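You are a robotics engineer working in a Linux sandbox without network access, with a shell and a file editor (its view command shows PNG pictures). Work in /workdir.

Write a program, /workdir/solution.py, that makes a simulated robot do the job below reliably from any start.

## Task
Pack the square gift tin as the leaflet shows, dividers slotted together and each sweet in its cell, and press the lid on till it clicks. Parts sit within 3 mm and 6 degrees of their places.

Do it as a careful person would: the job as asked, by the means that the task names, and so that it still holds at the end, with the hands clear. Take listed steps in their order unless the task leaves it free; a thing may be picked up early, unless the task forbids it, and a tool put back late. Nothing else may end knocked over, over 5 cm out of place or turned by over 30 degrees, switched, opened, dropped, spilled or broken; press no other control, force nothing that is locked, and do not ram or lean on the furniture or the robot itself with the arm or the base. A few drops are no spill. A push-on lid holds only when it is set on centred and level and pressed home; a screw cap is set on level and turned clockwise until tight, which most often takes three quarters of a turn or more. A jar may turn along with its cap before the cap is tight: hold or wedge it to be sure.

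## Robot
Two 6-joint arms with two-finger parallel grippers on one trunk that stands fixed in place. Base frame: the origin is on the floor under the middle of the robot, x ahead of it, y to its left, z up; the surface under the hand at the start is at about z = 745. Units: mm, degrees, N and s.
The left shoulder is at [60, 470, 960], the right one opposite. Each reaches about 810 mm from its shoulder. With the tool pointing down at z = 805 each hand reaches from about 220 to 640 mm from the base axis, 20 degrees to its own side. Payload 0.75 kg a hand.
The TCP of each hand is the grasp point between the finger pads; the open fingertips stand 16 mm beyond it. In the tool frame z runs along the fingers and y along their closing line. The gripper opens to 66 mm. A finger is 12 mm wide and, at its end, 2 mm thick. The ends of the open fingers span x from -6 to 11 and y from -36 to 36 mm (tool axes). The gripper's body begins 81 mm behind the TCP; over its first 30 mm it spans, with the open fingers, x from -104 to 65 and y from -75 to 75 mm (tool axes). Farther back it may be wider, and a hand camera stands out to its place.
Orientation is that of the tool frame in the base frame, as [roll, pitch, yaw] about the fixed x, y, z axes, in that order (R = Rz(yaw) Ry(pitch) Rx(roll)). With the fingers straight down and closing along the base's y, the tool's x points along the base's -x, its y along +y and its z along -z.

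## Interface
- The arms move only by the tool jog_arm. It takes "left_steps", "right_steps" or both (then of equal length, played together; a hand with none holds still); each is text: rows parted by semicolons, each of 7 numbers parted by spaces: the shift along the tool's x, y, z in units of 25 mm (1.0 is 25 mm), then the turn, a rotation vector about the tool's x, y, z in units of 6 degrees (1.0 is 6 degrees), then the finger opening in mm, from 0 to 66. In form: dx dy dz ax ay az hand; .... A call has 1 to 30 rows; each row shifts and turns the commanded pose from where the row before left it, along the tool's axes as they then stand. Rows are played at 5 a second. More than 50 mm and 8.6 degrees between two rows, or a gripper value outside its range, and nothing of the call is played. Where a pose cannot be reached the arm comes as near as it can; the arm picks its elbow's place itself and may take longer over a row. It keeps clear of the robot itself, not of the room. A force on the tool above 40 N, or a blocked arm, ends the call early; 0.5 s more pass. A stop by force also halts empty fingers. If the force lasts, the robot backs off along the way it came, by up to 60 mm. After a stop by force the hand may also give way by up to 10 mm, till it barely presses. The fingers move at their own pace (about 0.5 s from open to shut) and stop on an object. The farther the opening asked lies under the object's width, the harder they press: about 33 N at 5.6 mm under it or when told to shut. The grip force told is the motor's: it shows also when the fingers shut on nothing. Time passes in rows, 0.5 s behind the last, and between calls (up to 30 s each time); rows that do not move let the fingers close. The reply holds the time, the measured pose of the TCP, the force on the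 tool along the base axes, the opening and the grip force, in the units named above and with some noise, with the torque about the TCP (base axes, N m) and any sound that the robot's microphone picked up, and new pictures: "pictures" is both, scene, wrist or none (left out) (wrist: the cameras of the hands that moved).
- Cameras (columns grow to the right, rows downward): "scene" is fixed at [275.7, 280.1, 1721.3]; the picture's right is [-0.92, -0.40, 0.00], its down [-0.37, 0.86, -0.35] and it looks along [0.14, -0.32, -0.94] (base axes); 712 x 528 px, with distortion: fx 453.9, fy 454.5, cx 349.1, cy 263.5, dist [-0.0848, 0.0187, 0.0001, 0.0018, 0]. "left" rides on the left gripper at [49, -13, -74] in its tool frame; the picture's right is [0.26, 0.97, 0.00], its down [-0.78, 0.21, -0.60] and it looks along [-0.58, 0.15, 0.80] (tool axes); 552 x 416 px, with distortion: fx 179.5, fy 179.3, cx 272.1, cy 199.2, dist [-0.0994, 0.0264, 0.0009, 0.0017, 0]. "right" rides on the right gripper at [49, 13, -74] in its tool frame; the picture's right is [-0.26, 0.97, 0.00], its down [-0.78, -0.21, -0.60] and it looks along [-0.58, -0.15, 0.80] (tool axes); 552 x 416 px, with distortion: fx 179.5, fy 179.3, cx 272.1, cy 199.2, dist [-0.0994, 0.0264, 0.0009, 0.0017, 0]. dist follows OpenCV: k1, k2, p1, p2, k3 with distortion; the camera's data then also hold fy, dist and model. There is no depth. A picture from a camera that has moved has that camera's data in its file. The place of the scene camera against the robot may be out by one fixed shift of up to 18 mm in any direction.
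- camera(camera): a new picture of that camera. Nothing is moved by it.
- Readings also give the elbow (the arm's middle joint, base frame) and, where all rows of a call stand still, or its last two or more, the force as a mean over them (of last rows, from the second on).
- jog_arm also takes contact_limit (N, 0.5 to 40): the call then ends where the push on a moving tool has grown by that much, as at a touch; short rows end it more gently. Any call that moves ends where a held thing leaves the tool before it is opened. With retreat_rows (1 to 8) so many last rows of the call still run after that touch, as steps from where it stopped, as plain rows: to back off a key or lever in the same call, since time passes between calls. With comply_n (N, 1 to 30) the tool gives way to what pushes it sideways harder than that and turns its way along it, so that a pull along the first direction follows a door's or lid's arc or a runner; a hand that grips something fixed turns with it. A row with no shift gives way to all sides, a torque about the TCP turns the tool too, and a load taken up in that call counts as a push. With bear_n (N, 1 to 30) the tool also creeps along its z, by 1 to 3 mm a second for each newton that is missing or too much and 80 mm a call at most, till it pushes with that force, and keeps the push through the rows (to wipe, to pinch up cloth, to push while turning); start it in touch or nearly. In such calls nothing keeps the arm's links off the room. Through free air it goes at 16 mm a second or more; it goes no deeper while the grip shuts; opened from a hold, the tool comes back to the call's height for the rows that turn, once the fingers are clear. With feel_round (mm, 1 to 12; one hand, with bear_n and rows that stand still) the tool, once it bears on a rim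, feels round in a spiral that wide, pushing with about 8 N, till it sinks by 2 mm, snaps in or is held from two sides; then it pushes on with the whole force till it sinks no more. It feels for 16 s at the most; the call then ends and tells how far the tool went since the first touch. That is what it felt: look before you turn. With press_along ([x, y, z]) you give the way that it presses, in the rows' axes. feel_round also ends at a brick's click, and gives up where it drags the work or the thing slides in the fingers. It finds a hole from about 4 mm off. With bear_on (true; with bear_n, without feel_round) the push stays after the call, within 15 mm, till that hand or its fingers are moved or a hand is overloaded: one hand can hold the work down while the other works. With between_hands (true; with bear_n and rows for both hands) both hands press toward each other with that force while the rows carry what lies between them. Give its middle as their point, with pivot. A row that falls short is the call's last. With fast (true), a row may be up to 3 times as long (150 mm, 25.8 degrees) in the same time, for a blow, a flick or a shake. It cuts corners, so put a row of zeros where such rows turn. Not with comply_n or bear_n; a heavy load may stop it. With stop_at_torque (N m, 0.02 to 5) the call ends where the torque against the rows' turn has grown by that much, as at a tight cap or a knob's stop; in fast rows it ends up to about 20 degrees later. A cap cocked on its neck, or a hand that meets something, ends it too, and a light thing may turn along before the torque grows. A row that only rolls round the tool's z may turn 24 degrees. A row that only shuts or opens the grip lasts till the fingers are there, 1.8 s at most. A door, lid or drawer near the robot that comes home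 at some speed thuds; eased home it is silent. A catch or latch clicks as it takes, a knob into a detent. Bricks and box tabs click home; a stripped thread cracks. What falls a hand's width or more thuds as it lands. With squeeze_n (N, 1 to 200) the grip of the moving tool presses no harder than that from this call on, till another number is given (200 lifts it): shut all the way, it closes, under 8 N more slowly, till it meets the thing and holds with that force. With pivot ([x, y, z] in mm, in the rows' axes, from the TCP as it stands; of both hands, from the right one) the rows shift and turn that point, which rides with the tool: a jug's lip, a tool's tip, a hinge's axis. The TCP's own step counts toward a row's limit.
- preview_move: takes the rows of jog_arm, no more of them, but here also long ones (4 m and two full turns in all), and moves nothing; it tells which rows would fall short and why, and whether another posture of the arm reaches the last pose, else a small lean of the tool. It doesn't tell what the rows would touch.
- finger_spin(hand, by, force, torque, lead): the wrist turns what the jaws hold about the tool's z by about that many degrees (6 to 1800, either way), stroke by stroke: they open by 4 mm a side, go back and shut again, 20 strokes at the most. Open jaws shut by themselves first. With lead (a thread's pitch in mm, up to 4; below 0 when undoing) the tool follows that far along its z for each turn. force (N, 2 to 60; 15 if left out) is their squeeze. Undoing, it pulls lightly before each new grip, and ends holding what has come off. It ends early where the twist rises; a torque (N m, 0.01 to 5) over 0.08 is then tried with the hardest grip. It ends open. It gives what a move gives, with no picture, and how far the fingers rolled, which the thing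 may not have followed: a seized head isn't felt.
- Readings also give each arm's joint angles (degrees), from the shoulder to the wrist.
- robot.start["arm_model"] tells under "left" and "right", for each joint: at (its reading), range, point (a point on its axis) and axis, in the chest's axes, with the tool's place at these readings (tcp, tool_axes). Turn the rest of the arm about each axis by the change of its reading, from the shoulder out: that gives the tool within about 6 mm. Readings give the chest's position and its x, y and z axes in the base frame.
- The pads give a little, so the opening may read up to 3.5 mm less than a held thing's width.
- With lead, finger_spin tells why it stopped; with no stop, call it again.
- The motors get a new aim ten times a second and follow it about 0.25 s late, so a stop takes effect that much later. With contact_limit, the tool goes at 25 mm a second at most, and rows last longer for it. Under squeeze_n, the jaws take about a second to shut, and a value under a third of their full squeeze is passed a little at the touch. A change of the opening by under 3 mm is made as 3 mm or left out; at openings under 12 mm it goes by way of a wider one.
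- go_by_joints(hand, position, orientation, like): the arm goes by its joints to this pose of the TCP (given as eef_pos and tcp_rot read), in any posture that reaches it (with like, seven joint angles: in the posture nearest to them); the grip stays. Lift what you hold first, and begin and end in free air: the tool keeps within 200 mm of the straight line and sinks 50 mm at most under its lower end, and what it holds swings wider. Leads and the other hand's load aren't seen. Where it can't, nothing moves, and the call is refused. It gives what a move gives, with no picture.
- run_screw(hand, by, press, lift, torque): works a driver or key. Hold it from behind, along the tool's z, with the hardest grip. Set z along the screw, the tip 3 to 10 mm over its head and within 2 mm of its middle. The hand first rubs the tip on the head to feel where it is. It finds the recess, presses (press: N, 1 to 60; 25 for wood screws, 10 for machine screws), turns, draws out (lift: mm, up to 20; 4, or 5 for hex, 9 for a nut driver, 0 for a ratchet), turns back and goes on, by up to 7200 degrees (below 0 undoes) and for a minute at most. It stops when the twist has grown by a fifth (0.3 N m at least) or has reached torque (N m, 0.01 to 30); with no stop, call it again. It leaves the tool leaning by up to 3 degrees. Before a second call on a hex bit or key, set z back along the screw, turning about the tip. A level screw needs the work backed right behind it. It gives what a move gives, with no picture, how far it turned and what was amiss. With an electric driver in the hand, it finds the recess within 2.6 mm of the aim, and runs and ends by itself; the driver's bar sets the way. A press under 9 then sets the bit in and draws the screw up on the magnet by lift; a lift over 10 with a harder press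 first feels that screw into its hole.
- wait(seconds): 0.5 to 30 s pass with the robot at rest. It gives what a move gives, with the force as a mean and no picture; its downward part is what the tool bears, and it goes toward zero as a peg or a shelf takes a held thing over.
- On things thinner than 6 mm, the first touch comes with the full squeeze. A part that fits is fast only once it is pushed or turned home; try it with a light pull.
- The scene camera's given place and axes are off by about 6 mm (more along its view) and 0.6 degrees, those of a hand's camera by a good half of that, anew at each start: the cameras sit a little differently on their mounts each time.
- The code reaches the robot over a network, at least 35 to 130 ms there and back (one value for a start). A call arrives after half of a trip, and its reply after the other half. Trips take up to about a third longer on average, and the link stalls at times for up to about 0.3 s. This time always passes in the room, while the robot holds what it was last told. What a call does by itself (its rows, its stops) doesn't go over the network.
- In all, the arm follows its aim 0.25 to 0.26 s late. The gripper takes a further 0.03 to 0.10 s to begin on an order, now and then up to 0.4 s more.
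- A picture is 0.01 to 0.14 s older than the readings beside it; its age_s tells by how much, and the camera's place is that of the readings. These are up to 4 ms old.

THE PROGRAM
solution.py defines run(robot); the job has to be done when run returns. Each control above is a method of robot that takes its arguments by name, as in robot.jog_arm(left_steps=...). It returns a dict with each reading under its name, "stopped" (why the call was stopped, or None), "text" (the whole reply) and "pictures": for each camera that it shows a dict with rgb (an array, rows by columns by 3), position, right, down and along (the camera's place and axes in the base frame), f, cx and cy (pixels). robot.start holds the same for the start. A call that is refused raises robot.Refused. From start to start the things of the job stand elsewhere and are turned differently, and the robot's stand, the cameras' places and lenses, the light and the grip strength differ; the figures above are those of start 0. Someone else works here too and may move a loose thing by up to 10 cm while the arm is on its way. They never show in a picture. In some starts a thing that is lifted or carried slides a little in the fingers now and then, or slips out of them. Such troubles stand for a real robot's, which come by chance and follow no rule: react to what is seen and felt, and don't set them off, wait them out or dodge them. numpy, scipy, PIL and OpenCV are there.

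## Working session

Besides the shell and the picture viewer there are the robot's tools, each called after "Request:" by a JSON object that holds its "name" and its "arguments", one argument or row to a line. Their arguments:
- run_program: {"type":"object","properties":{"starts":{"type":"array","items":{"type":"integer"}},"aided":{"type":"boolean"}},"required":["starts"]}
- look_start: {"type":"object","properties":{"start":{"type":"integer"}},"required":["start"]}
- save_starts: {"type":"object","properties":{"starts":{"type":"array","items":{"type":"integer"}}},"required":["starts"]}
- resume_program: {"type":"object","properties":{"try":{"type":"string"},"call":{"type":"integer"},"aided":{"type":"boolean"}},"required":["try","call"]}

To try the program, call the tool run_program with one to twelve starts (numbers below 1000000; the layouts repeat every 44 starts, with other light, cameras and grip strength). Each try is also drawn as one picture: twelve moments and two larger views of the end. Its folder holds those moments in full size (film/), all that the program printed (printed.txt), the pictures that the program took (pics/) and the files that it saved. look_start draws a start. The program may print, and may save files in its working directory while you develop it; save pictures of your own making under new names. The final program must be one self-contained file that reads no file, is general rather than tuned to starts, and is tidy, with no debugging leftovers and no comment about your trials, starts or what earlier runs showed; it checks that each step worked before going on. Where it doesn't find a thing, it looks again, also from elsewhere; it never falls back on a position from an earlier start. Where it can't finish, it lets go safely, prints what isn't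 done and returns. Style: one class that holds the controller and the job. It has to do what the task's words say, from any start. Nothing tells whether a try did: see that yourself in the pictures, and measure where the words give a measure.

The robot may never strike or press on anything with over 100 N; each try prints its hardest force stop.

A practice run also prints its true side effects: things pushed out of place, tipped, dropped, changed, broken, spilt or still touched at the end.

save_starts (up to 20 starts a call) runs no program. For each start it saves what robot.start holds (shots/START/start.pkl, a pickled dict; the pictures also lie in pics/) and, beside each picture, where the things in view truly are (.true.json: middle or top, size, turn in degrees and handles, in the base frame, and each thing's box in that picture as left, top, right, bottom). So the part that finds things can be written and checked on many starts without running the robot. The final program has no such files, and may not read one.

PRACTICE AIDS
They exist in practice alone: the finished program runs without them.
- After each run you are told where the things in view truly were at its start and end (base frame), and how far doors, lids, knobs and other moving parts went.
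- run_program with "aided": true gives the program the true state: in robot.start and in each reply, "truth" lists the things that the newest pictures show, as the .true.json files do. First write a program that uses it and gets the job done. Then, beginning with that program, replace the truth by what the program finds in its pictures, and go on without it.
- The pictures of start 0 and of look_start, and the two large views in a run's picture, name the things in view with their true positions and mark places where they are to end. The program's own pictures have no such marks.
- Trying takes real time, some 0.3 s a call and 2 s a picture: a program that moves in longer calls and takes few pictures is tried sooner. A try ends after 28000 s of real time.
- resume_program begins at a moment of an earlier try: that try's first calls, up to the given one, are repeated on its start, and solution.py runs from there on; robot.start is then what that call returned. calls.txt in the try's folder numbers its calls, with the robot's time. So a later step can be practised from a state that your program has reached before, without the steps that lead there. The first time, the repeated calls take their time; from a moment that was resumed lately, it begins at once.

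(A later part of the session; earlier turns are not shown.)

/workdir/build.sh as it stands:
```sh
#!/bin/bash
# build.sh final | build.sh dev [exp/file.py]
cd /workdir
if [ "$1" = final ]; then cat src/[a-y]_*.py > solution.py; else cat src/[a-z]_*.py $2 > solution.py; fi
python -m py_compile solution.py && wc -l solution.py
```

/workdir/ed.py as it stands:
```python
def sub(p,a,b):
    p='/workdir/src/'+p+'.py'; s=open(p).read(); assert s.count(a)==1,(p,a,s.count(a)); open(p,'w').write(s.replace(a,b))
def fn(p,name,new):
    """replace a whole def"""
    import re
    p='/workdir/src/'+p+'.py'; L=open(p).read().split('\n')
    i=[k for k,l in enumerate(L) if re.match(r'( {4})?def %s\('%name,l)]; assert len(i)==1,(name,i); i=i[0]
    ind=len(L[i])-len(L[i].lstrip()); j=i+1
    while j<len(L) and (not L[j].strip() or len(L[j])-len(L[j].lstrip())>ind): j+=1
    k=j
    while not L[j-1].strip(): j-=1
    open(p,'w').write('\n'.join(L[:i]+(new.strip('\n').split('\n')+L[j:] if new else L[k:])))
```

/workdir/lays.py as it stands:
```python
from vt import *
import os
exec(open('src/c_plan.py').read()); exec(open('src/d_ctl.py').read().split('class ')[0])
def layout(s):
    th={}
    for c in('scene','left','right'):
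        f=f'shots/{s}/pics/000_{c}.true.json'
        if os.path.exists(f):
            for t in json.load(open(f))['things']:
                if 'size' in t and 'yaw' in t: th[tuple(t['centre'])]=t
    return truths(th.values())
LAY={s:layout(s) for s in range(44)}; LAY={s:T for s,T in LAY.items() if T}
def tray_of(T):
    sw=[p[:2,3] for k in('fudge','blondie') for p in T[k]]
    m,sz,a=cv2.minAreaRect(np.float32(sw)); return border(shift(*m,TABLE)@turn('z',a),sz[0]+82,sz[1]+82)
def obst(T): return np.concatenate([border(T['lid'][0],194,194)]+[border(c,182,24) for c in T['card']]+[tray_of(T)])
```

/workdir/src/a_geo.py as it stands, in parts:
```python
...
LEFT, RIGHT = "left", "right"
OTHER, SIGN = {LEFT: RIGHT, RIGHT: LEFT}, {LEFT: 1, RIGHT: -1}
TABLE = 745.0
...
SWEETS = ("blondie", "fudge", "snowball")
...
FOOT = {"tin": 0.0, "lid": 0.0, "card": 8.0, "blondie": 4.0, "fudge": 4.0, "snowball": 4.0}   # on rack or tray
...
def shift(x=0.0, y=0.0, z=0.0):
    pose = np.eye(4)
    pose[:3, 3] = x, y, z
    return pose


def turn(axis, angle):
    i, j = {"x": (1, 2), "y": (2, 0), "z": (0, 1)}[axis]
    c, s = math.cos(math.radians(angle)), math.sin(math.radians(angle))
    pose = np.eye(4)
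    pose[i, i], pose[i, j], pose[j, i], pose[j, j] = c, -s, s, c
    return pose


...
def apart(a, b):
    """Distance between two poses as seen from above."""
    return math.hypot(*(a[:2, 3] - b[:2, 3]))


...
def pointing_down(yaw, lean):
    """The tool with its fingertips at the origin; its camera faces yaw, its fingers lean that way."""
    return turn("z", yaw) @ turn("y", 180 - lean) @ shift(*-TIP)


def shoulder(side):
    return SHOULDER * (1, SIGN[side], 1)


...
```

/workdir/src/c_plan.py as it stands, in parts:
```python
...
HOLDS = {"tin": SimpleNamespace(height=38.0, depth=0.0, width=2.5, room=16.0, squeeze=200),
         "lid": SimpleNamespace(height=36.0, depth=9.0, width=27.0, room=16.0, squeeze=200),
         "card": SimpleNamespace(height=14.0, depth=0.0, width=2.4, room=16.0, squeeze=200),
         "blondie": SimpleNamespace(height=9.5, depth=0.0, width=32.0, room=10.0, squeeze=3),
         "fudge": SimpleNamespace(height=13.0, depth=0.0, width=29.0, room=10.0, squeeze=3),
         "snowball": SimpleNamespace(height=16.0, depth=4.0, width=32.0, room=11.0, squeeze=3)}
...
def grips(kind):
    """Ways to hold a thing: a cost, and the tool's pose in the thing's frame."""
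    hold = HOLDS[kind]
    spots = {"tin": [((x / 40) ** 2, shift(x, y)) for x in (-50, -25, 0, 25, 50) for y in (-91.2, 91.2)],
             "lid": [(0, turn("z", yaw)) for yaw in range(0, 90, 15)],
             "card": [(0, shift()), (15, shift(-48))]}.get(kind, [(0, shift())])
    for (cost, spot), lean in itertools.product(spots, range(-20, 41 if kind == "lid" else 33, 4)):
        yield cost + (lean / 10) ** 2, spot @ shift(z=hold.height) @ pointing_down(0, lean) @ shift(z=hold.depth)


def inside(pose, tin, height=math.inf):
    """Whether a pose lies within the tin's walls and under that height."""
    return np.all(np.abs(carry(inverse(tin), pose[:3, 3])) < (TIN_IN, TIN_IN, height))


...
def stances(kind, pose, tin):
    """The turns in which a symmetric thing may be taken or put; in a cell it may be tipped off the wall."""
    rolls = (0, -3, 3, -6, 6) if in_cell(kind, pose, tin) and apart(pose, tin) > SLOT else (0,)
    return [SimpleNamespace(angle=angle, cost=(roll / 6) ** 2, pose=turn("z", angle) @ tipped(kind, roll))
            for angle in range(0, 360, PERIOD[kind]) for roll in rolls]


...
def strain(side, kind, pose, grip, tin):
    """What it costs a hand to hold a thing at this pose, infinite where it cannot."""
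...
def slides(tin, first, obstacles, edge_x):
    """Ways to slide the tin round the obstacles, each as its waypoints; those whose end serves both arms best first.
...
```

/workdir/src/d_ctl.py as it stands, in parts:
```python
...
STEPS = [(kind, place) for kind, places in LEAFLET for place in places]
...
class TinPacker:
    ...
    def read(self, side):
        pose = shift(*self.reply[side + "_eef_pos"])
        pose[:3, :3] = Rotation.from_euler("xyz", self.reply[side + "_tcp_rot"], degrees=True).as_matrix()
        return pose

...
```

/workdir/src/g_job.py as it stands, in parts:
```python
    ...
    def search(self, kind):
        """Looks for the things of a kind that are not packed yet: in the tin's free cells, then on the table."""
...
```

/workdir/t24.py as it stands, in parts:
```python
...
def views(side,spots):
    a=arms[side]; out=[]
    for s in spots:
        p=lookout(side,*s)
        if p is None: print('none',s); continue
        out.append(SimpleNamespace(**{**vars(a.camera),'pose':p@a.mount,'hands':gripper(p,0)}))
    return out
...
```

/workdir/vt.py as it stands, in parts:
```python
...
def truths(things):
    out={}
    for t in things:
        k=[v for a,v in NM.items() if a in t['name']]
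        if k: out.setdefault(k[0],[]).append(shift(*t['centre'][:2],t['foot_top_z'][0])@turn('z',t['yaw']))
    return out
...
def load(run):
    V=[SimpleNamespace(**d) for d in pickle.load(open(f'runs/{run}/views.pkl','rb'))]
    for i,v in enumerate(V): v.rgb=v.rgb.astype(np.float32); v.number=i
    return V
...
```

```bash
cd /workdir && cat > /tmp/a.py <<'EOF'
from lays import *
import glob,re
for f in sorted(glob.glob('runs/0[23]*/printed.txt')):
    d=os.path.dirname(f)
    if '027' in d or not re.search('not where it was',open(f).read()) or not os.path.exists(d+'/views.pkl'): continue
    V=pickle.load(open(d+'/views.pkl','rb')); tr=[int(m) for m in re.findall(r'#(\d+)[^\n]*not where it was',open(f).read())]
    kinds=re.findall(r'the (\w+) is not where it was',open(f).read())
    s=int(d.split('start')[1])%44
    if s not in LAY: continue
    for k in set(kinds)-{'tin'}:
        seen={}
        for v in V:
            for p in truths([t for t in v['truth'] or [] if 'yaw' in t]).get(k,[]):
                if p[2,3]<751 and min(apart(p,q) for q in LAY[s][k])>12:
                    tin=truths([t for t in v['truth'] if 'yaw' in t]).get('tin')
                    if tin and not inside(p,tin[0]): seen[tuple((p[:2,3]/8).round())]=p
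        for p in seen.values(): print(d,k,p[:3,3],'from shoulder %.0f'%apart(p,shift(*shoulder(RIGHT if k in SWEETS else LEFT))),'orig',[(q[:2,3].tolist(),round(apart(q,shift(*shoulder(RIGHT if k in SWEETS else LEFT))))) for q in LAY[s][k] if apart(p,q)<105],flush=True)
for s,T in LAY.items(): print(s,*['%s %.0f'%(k[0],max(apart(p,shift(*shoulder(RIGHT if k in SWEETS else LEFT))) for p in T[k])) for k in ('blondie','fudge','snowball','lid')],end=' | ')
EOF
PYTHONPATH=.:$PYTHONPATH python /tmp/a.py
```

```text
runs/020_start10 fudge [ 678. -206.  749.] from shoulder 672 orig [([613.0, -192.0], 619)]
runs/020_start4 lid [650. 257. 745.] from shoulder 627 orig [([661.0, 310.0], 622)]
runs/022_start14 blondie [ 344. -299.  749.] from shoulder 332 orig [([340.0, -285.0], 336)]
runs/022_start14 blondie [ 347. -307.  749.] from shoulder 330 orig [([340.0, -285.0], 336)]
runs/022_start14 blondie [ 348. -309.  749.] from shoulder 330 orig [([340.0, -285.0], 336)]
runs/022_start14 blondie [ 352. -321.  749.] from shoulder 328 orig [([340.0, -285.0], 336)]
runs/022_start14 blondie [ 555. -260.  749.] from shoulder 538 orig [([549.0, -248.0], 537)]
runs/022_start14 blondie [ 556. -261.  749.] from shoulder 538 orig [([549.0, -248.0], 537)]
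runs/022_start14 fudge [ 372. -183.  749.] from shoulder 424 orig [([372.0, -170.0], 433), ([409.0, -276.0], 399)]
runs/022_start14 fudge [ 372. -192.  749.] from shoulder 418 orig [([372.0, -170.0], 433), ([409.0, -276.0], 399)]
runs/022_start14 fudge [ 415. -292.  749.] from shoulder 397 orig [([409.0, -276.0], 399), ([463.0, -320.0], 430)]
runs/022_start14 fudge [ 497. -217.  749.] from shoulder 505 orig [([495.0, -204.0], 510)]
runs/022_start14 fudge [ 473. -335.  749.] from shoulder 435 orig [([409.0, -276.0], 399), ([463.0, -320.0], 430)]
runs/022_start14 fudge [ 416. -294.  749.] from shoulder 397 orig [([409.0, -276.0], 399), ([463.0, -320.0], 430)]
runs/022_start14 fudge [ 372. -202.  749.] from shoulder 411 orig [([372.0, -170.0], 433), ([409.0, -276.0], 399)]
runs/022_start14 fudge [ 419. -303.  749.] from shoulder 396 orig [([409.0, -276.0], 399), ([463.0, -320.0], 430)]
runs/022_start14 fudge [ 497. -224.  749.] from shoulder 501 orig [([409.0, -276.0], 399), ([495.0, -204.0], 510), ([463.0, -320.0], 430)]
runs/022_start14 fudge [ 476. -340.  749.] from shoulder 436 orig [([409.0, -276.0], 399), ([463.0, -320.0], 430)]
runs/022_start14 fudge [ 478. -342.  749.] from shoulder 437 orig [([409.0, -276.0], 399), ([463.0, -320.0], 430)]
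runs/022_start17 blondie [ 440. -208.  749.] from shoulder 462 orig []
runs/022_start21 blondie [ 462. -288.  749.] from shoulder 441 orig [([459.0, -276.0], 444)]
runs/022_start21 blondie [ 611. -136.  749.] from shoulder 644 orig [([602.0, -118.0], 646)]
runs/022_start21 blondie [ 464. -294.  749.] from shoulder 441 orig [([459.0, -276.0], 444)]
runs/022_start21 blondie [ 616. -144.  749.] from shoulder 645 orig [([602.0, -118.0], 646)]
runs/022_start21 fudge [ 426. -180.  749.] from shoulder 467 orig [([413.0, -165.0], 467), ([508.0, -226.0], 510)]
runs/022_start21 fudge [ 513. -240.  749.] from shoulder 508 orig [([508.0, -226.0], 510), ([577.0, -228.0], 571)]
runs/022_start21 fudge [ 541. -131.  749.] from shoulder 588 orig [([508.0, -226.0], 510), ([532.0, -117.0], 589), ([577.0, -228.0], 571)]
runs/022_start21 fudge [ 583. -244.  749.] from shoulder 570 orig [([508.0, -226.0], 510), ([577.0, -228.0], 571)]
runs/022_start21 fudge [ 516. -246.  749.] from shoulder 508 orig [([508.0, -226.0], 510), ([577.0, -228.0], 571)]
runs/022_start21 fudge [ 546. -139.  749.] from shoulder 588 orig [([508.0, -226.0], 510), ([532.0, -117.0], 589), ([577.0, -228.0], 571)]
runs/022_start21 fudge [ 586. -252.  749.] from shoulder 569 orig [([508.0, -226.0], 510), ([577.0, -228.0], 571)]
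runs/022_start22 fudge [ 600. -246.  749.] from shoulder 585 orig [([548.0, -211.0], 552)]
runs/022_start3 fudge [ 504. -263.  749.] from shoulder 490 orig [([463.0, -267.0], 451), ([495.0, -160.0], 534), ([532.0, -274.0], 511)]
runs/024_start49 blondie [ 405. -236.  749.] from shoulder 417 orig [([378.0, -249.0], 387)]
runs/024_start51 fudge [ 509. -310.  749.] from shoulder 477 orig [([465.0, -306.0], 437), ([525.0, -212.0], 532), ([530.0, -332.0], 490)]
runs/024_start52 blondie [ 590. -191.  749.] from shoulder 599 orig [([587.0, -221.0], 583)]
runs/025_start61 lid [700. 373. 745.] from shoulder 647 orig [([609.0, 346.0], 563)]
runs/025_start61 lid [699. 374. 745.] from shoulder 646 orig [([609.0, 346.0], 563)]
runs/025_start68 snowball [ 474. -320.  749.] from shoulder 440 orig [([427.0, -263.0], 421), ([490.0, -229.0], 493), ([555.0, -258.0], 538)]
runs/026_start56 fudge [ 504. -270.  749.] from shoulder 487 orig [([486.0, -246.0], 481), ([548.0, -280.0], 524)]
runs/026_start69 lid [557. 183. 745.] from shoulder 574 orig [([565.0, 249.0], 551)]
runs/026_start75 snowball [ 518. -306.  749.] from shoulder 486 orig [([499.0, -249.0], 491), ([565.0, -275.0], 541)]
runs/026_start88 lid [585. 325. 745.] from shoulder 545 orig [([565.0, 267.0], 544)]
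runs/026_start88 lid [586. 324. 746.] from shoulder 546 orig [([565.0, 267.0], 544)]
runs/026_start91 fudge [ 505. -261.  749.] from shoulder 492 orig [([463.0, -267.0], 451), ([495.0, -160.0], 534), ([532.0, -274.0], 511)]
runs/028_start101 fudge [ 437. -209.  749.] from shoulder 459 orig [([404.0, -185.0], 447), ([498.0, -125.0], 558), ([452.0, -236.0], 457)]
runs/029_start109 fudge [ 598. -120.  749.] from shoulder 642 orig [([532.0, -117.0], 589)]
runs/030_start132 blondie [ 545. -223.  749.] from shoulder 544 orig [([549.0, -253.0], 535)]
runs/031_start145 fudge [ 353. -182.  749.] from shoulder 411 orig [([404.0, -185.0], 447)]
runs/031_start146 fudge [ 355. -290.  749.] from shoulder 346 orig [([409.0, -276.0], 399)]
runs/031_start149 fudge [ 397. -148.  749.] from shoulder 466 orig [([377.0, -125.0], 469), ([405.0, -234.0], 418), ([497.0, -170.0], 530)]
runs/031_start154 blondie [ 590. -215.  749.] from shoulder 588 orig [([607.0, -247.0], 591)]
runs/031_start155 fudge [ 544. -310.  749.] from shoulder 510 orig [([457.0, -282.0], 439), ([515.0, -321.0], 479)]
runs/035_start119 blondie [ 549. -183.  749.] from shoulder 567 orig [([560.0, -211.0], 563)]
runs/035_start160 blondie [ 605. -183.  749.] from shoulder 616 orig [([617.0, -211.0], 614)]
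0 b 535 f 496 s 508 l 544 | 2 b 610 f 564 s 589 l 639 | 3 b 589 f 534 s 577 l 603 | 4 b 628 f 601 s 588 l 622 | 5 b 589 f 562 s 549 l 514 | 7 b 579 f 532 s 559 l 555 | 8 b 583 f 548 s 550 l 588 | 9 b 561 f 503 s 554 l 597 | 10 b 668 f 619 s 649 l 607 | 12 b 624 f 587 s 594 l 654 | 13 b 569 f 558 s 519 l 510 | 14 b 537 f 510 s 498 l 541 | 16 b 507 f 457 s 491 l 544 | 17 b 548 f 530 s 503 l 563 | 21 b 646 f 589 s 637 l 560 | 22 b 591 f 552 s 561 l 551 | 23 b 582 f 547 s 548 l 570 | 24 b 610 f 562 s 589 l 589 | 25 b 542 f 482 s 543 l 551 | 27 b 535 f 494 s 508 l 622 | 28 b 614 f 574 s 588 l 574 | 29 b 553 f 497 s 544 l 659 | 30 b 574 f 517 s 568 l 574 | 31 b 563 f 516 s 541 l 553 | 32 b 509 f 466 s 486 l 515 | 33 b 642 f 602 s 614 l 634 | 34 b 575 f 517 s 570 l 666 | 36 b 564 f 511 s 551 l 592 | 37 b 640 f 599 s 612 l 634 | 38 b 505 f 456 s 488 l 596 | 40 b 642 f 591 s 626 l 653 | 41 b 590 f 533 s 581 l 546 | 42 b 585 f 525 s 585 l 639 | 43 b 539 f 498 s 512 l 535 | 
```

```bash
cd /workdir && cat > /tmp/a.py <<'EOF'
from lays import *
tin=shift(420,20,TABLE)
for kind in ('blondie','fudge','snowball','lid'):
    h=HOLDS[kind]; side=LEFT if kind=='lid' else RIGHT
    for lean in (28,32,36,40,44,48,52):
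        grip=shift(z=h.height)@pointing_down(0,lean)@shift(z=h.depth); o=[]
        for rel in (0,15,30,45) if kind in('blondie','fudge') else (0,):
            best=0
            for d in range(600,800,2):
                p=shift(*shoulder(side)[:2],TABLE+FOOT[kind])@turn('z',-SIGN[side]*18)@shift(d)@turn('z',rel)
                if strain(side,kind,p,grip,tin)<math.inf: best=d
            o.append(best)
        cells=[] if kind=='lid' else ['%.0f'%min(st.cost+strain(RIGHT,kind,tin@c@st.pose,grip,tin) for st in stances(kind,tin@c,tin)) for k,c in STEPS if k in('blondie','snowball')]
        print(kind,lean,o,cells)
EOF
PYTHONPATH=.:$PYTHONPATH python /tmp/a.py; grep -h PICK runs/0{25,26,28,30,31,35}_*/log.txt | awk '{for(i=1;i<=NF;i++) if($i=="lean") print $3, $(i+1)}' | sort | uniq -c | awk '{printf "%s %s:%s; ", $2,$3,$1}'
```

```text
blondie 28 [690, 686, 674, 658] ['14', '1', '18', '16', 'inf', 'inf']
blondie 32 [704, 700, 686, 666] ['inf', '1', 'inf', 'inf', 'inf', 'inf']
blondie 36 [718, 712, 698, 674] ['inf', '1', 'inf', 'inf', 'inf', 'inf']
blondie 40 [730, 724, 708, 682] ['inf', '1', 'inf', 'inf', 'inf', 'inf']
blondie 44 [740, 734, 716, 688] ['inf', 'inf', 'inf', 'inf', 'inf', 'inf']
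blondie 48 [0, 0, 0, 0] ['inf', 'inf', 'inf', 'inf', 'inf', 'inf']
blondie 52 [0, 0, 0, 0] ['inf', 'inf', 'inf', 'inf', 'inf', 'inf']
fudge 28 [690, 686, 674, 658] ['2', '1', '6', '4', 'inf', 'inf']
fudge 32 [704, 700, 686, 666] ['3', '1', '6', '4', 'inf', 'inf']
fudge 36 [716, 712, 698, 674] ['inf', '1', 'inf', 'inf', 'inf', 'inf']
fudge 40 [730, 724, 708, 682] ['inf', '1', 'inf', 'inf', 'inf', 'inf']
fudge 44 [740, 734, 716, 688] ['inf', 'inf', 'inf', 'inf', 'inf', 'inf']
fudge 48 [750, 744, 724, 694] ['inf', 'inf', 'inf', 'inf', 'inf', 'inf']
fudge 52 [0, 0, 0, 0] ['inf', 'inf', 'inf', 'inf', 'inf', 'inf']
snowball 28 [688] ['6', '1', '7', '6', '21', '22']
snowball 32 [702] ['inf', '1', 'inf', 'inf', 'inf', 'inf']
snowball 36 [714] ['inf', '1', 'inf', 'inf', 'inf', 'inf']
snowball 40 [726] ['inf', '1', 'inf', 'inf', 'inf', 'inf']
snowball 44 [738] ['inf', 'inf', 'inf', 'inf', 'inf', 'inf']
snowball 48 [748] ['inf', 'inf', 'inf', 'inf', 'inf', 'inf']
snowball 52 [0] ['inf', 'inf', 'inf', 'inf', 'inf', 'inf']
lid 28 [684] []
lid 32 [698] []
lid 36 [710] []
lid 40 [722] []
lid 44 [734] []
lid 48 [744] []
lid 52 [754] []
blondie 0:67; blondie 12:17; blondie 16:12; blondie 20:10; blondie 24:1; blondie 28:1; blondie 4:85; blondie 8:36; card -12:1; card 0:137; card 12:8; card 16:2; card 32:2; card 4:79; card 8:59; fudge 0:283; fudge 12:22; fudge 16:4; fudge 4:48; fudge 8:36; lid 0:3; lid 12:5; lid 16:11; lid 20:6; lid 24:4; lid 28:2; lid 32:1; lid 4:28; lid 8:18; snowball 0:146; snowball 12:36; snowball 16:32; snowball 20:11; snowball 28:2; snowball 4:57; snowball 8:54; tin 0:63; tin 4:11; tin 8:6; 
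```

```bash
cd /workdir && cat > /tmp/e.py <<'EOF'
from ed import *
sub('c_plan','range(-20, 41 if kind == "lid" else 33, 4)','range(-20, 33 if kind == "card" else 41, 4)')
EOF
PYTHONPATH=.:$PYTHONPATH python /tmp/e.py; export OMP_NUM_THREADS=1; (python syn.py real 2 4 10 33 37 40 21 12 > /tmp/o1 & for s in 121 206 272 113 254; do python syn.py $s $((s+1)); done; wait); cat /tmp/o1
```

```text
121 WORST 24 (468,108,76)->(398,38,90) legs 1 room 16 c:2 1  c:1 3  b:7  b:20  f:24* 14* 8 5  s:15 14* 4 2  l:3  lid (634,339,-89) rack [407. 361.] tray [ 561. -192.]
206 WORST 43 (487,115,39)->(407,75,0) legs 1 room 14 c:1 2  c:2 1  b:15*  b:22  f:43* 16* 16 7  s:16* 14* 10 4  l:2  lid (633,383,-86) rack [408. 389.] tray [ 547. -161.]
272 WORST 22 (562,45,9)->(412,15,0) legs 1 room 22 c:2 5  c:4 2  b:6  b:19  f:22* 13 7 5  s:12 11 3 2  l:5  lid (650,303,-82) rack [428. 324.] tray [ 577. -228.]
113 WORST 44 (521,99,43)->(431,69,0) legs 3 room 9 c:1 2  c:2 1  b:28  b:12  f:44* 18* 20 8  s:16* 16* 12 5  l:8  lid (700,367,8) rack [432. 332.] tray [ 550. -179.]
254 WORST 31 (585,60,-8)->(445,30,0) legs 3 room 13 c:2 6  c:5 2  b:25  b:7  f:18* 16* 13 5  s:31 20* 5 3  l:9  lid (697,335,77) rack [463. 321.] tray [ 567. -208.]
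2 (470,125,88)->(350,85,90) legs 2 room 14 c:1 1  c:1 1  b:11  b:6  f:13* 13* 9 5  s:10* 10* 6 2  l:7  16s
4 (474,56,1)->(434,36,0) legs 1 room 16 c:2 4  c:3 1  b:15  b:7  f:17* 14* 12 5  s:13* 17* 5 3  l:5  14s
10 (550,34,-63)->(440,34,-90) legs 1 room 51 c:4 2  c:2 5  b:26  b:7  f:22* 15* 14 5  s:18* 19* 5 3  l:4  16s
33 (585,73,-88)->(435,33,-89) legs 1 room 14 c:4 2  c:2 4  b:17  b:7  f:19* 14* 12 5  s:14* 17* 4 3  l:6  16s
37 (529,2,-86)->(439,32,90) legs 1 room 68 c:4 2  c:2 5  b:16  b:7  f:19* 15* 13 5  s:14* 18* 5 3  l:6  16s
40 (488,-91,6)->(448,-11,0) legs 1 room 15 c:4 14  c:9 4  b:14  b:4  f:21* 11 7 5  s:12 11 2 2  l:9  4s
21 (529,118,11)->(409,28,0) legs 1 room 18 c:1 4  c:3 1  b:14  b:4  f:15* 14* 7 5  s:14 13 3 2  l:2  15s
12 (526,68,37)->(436,28,0) legs 1 room 29 c:2 5  c:4 2  b:13  b:6  f:16* 14* 11 5  s:13* 18* 4 2  l:9  10s
```

```bash
cd /workdir
./build.sh dev
```

```text
1801 solution.py
```

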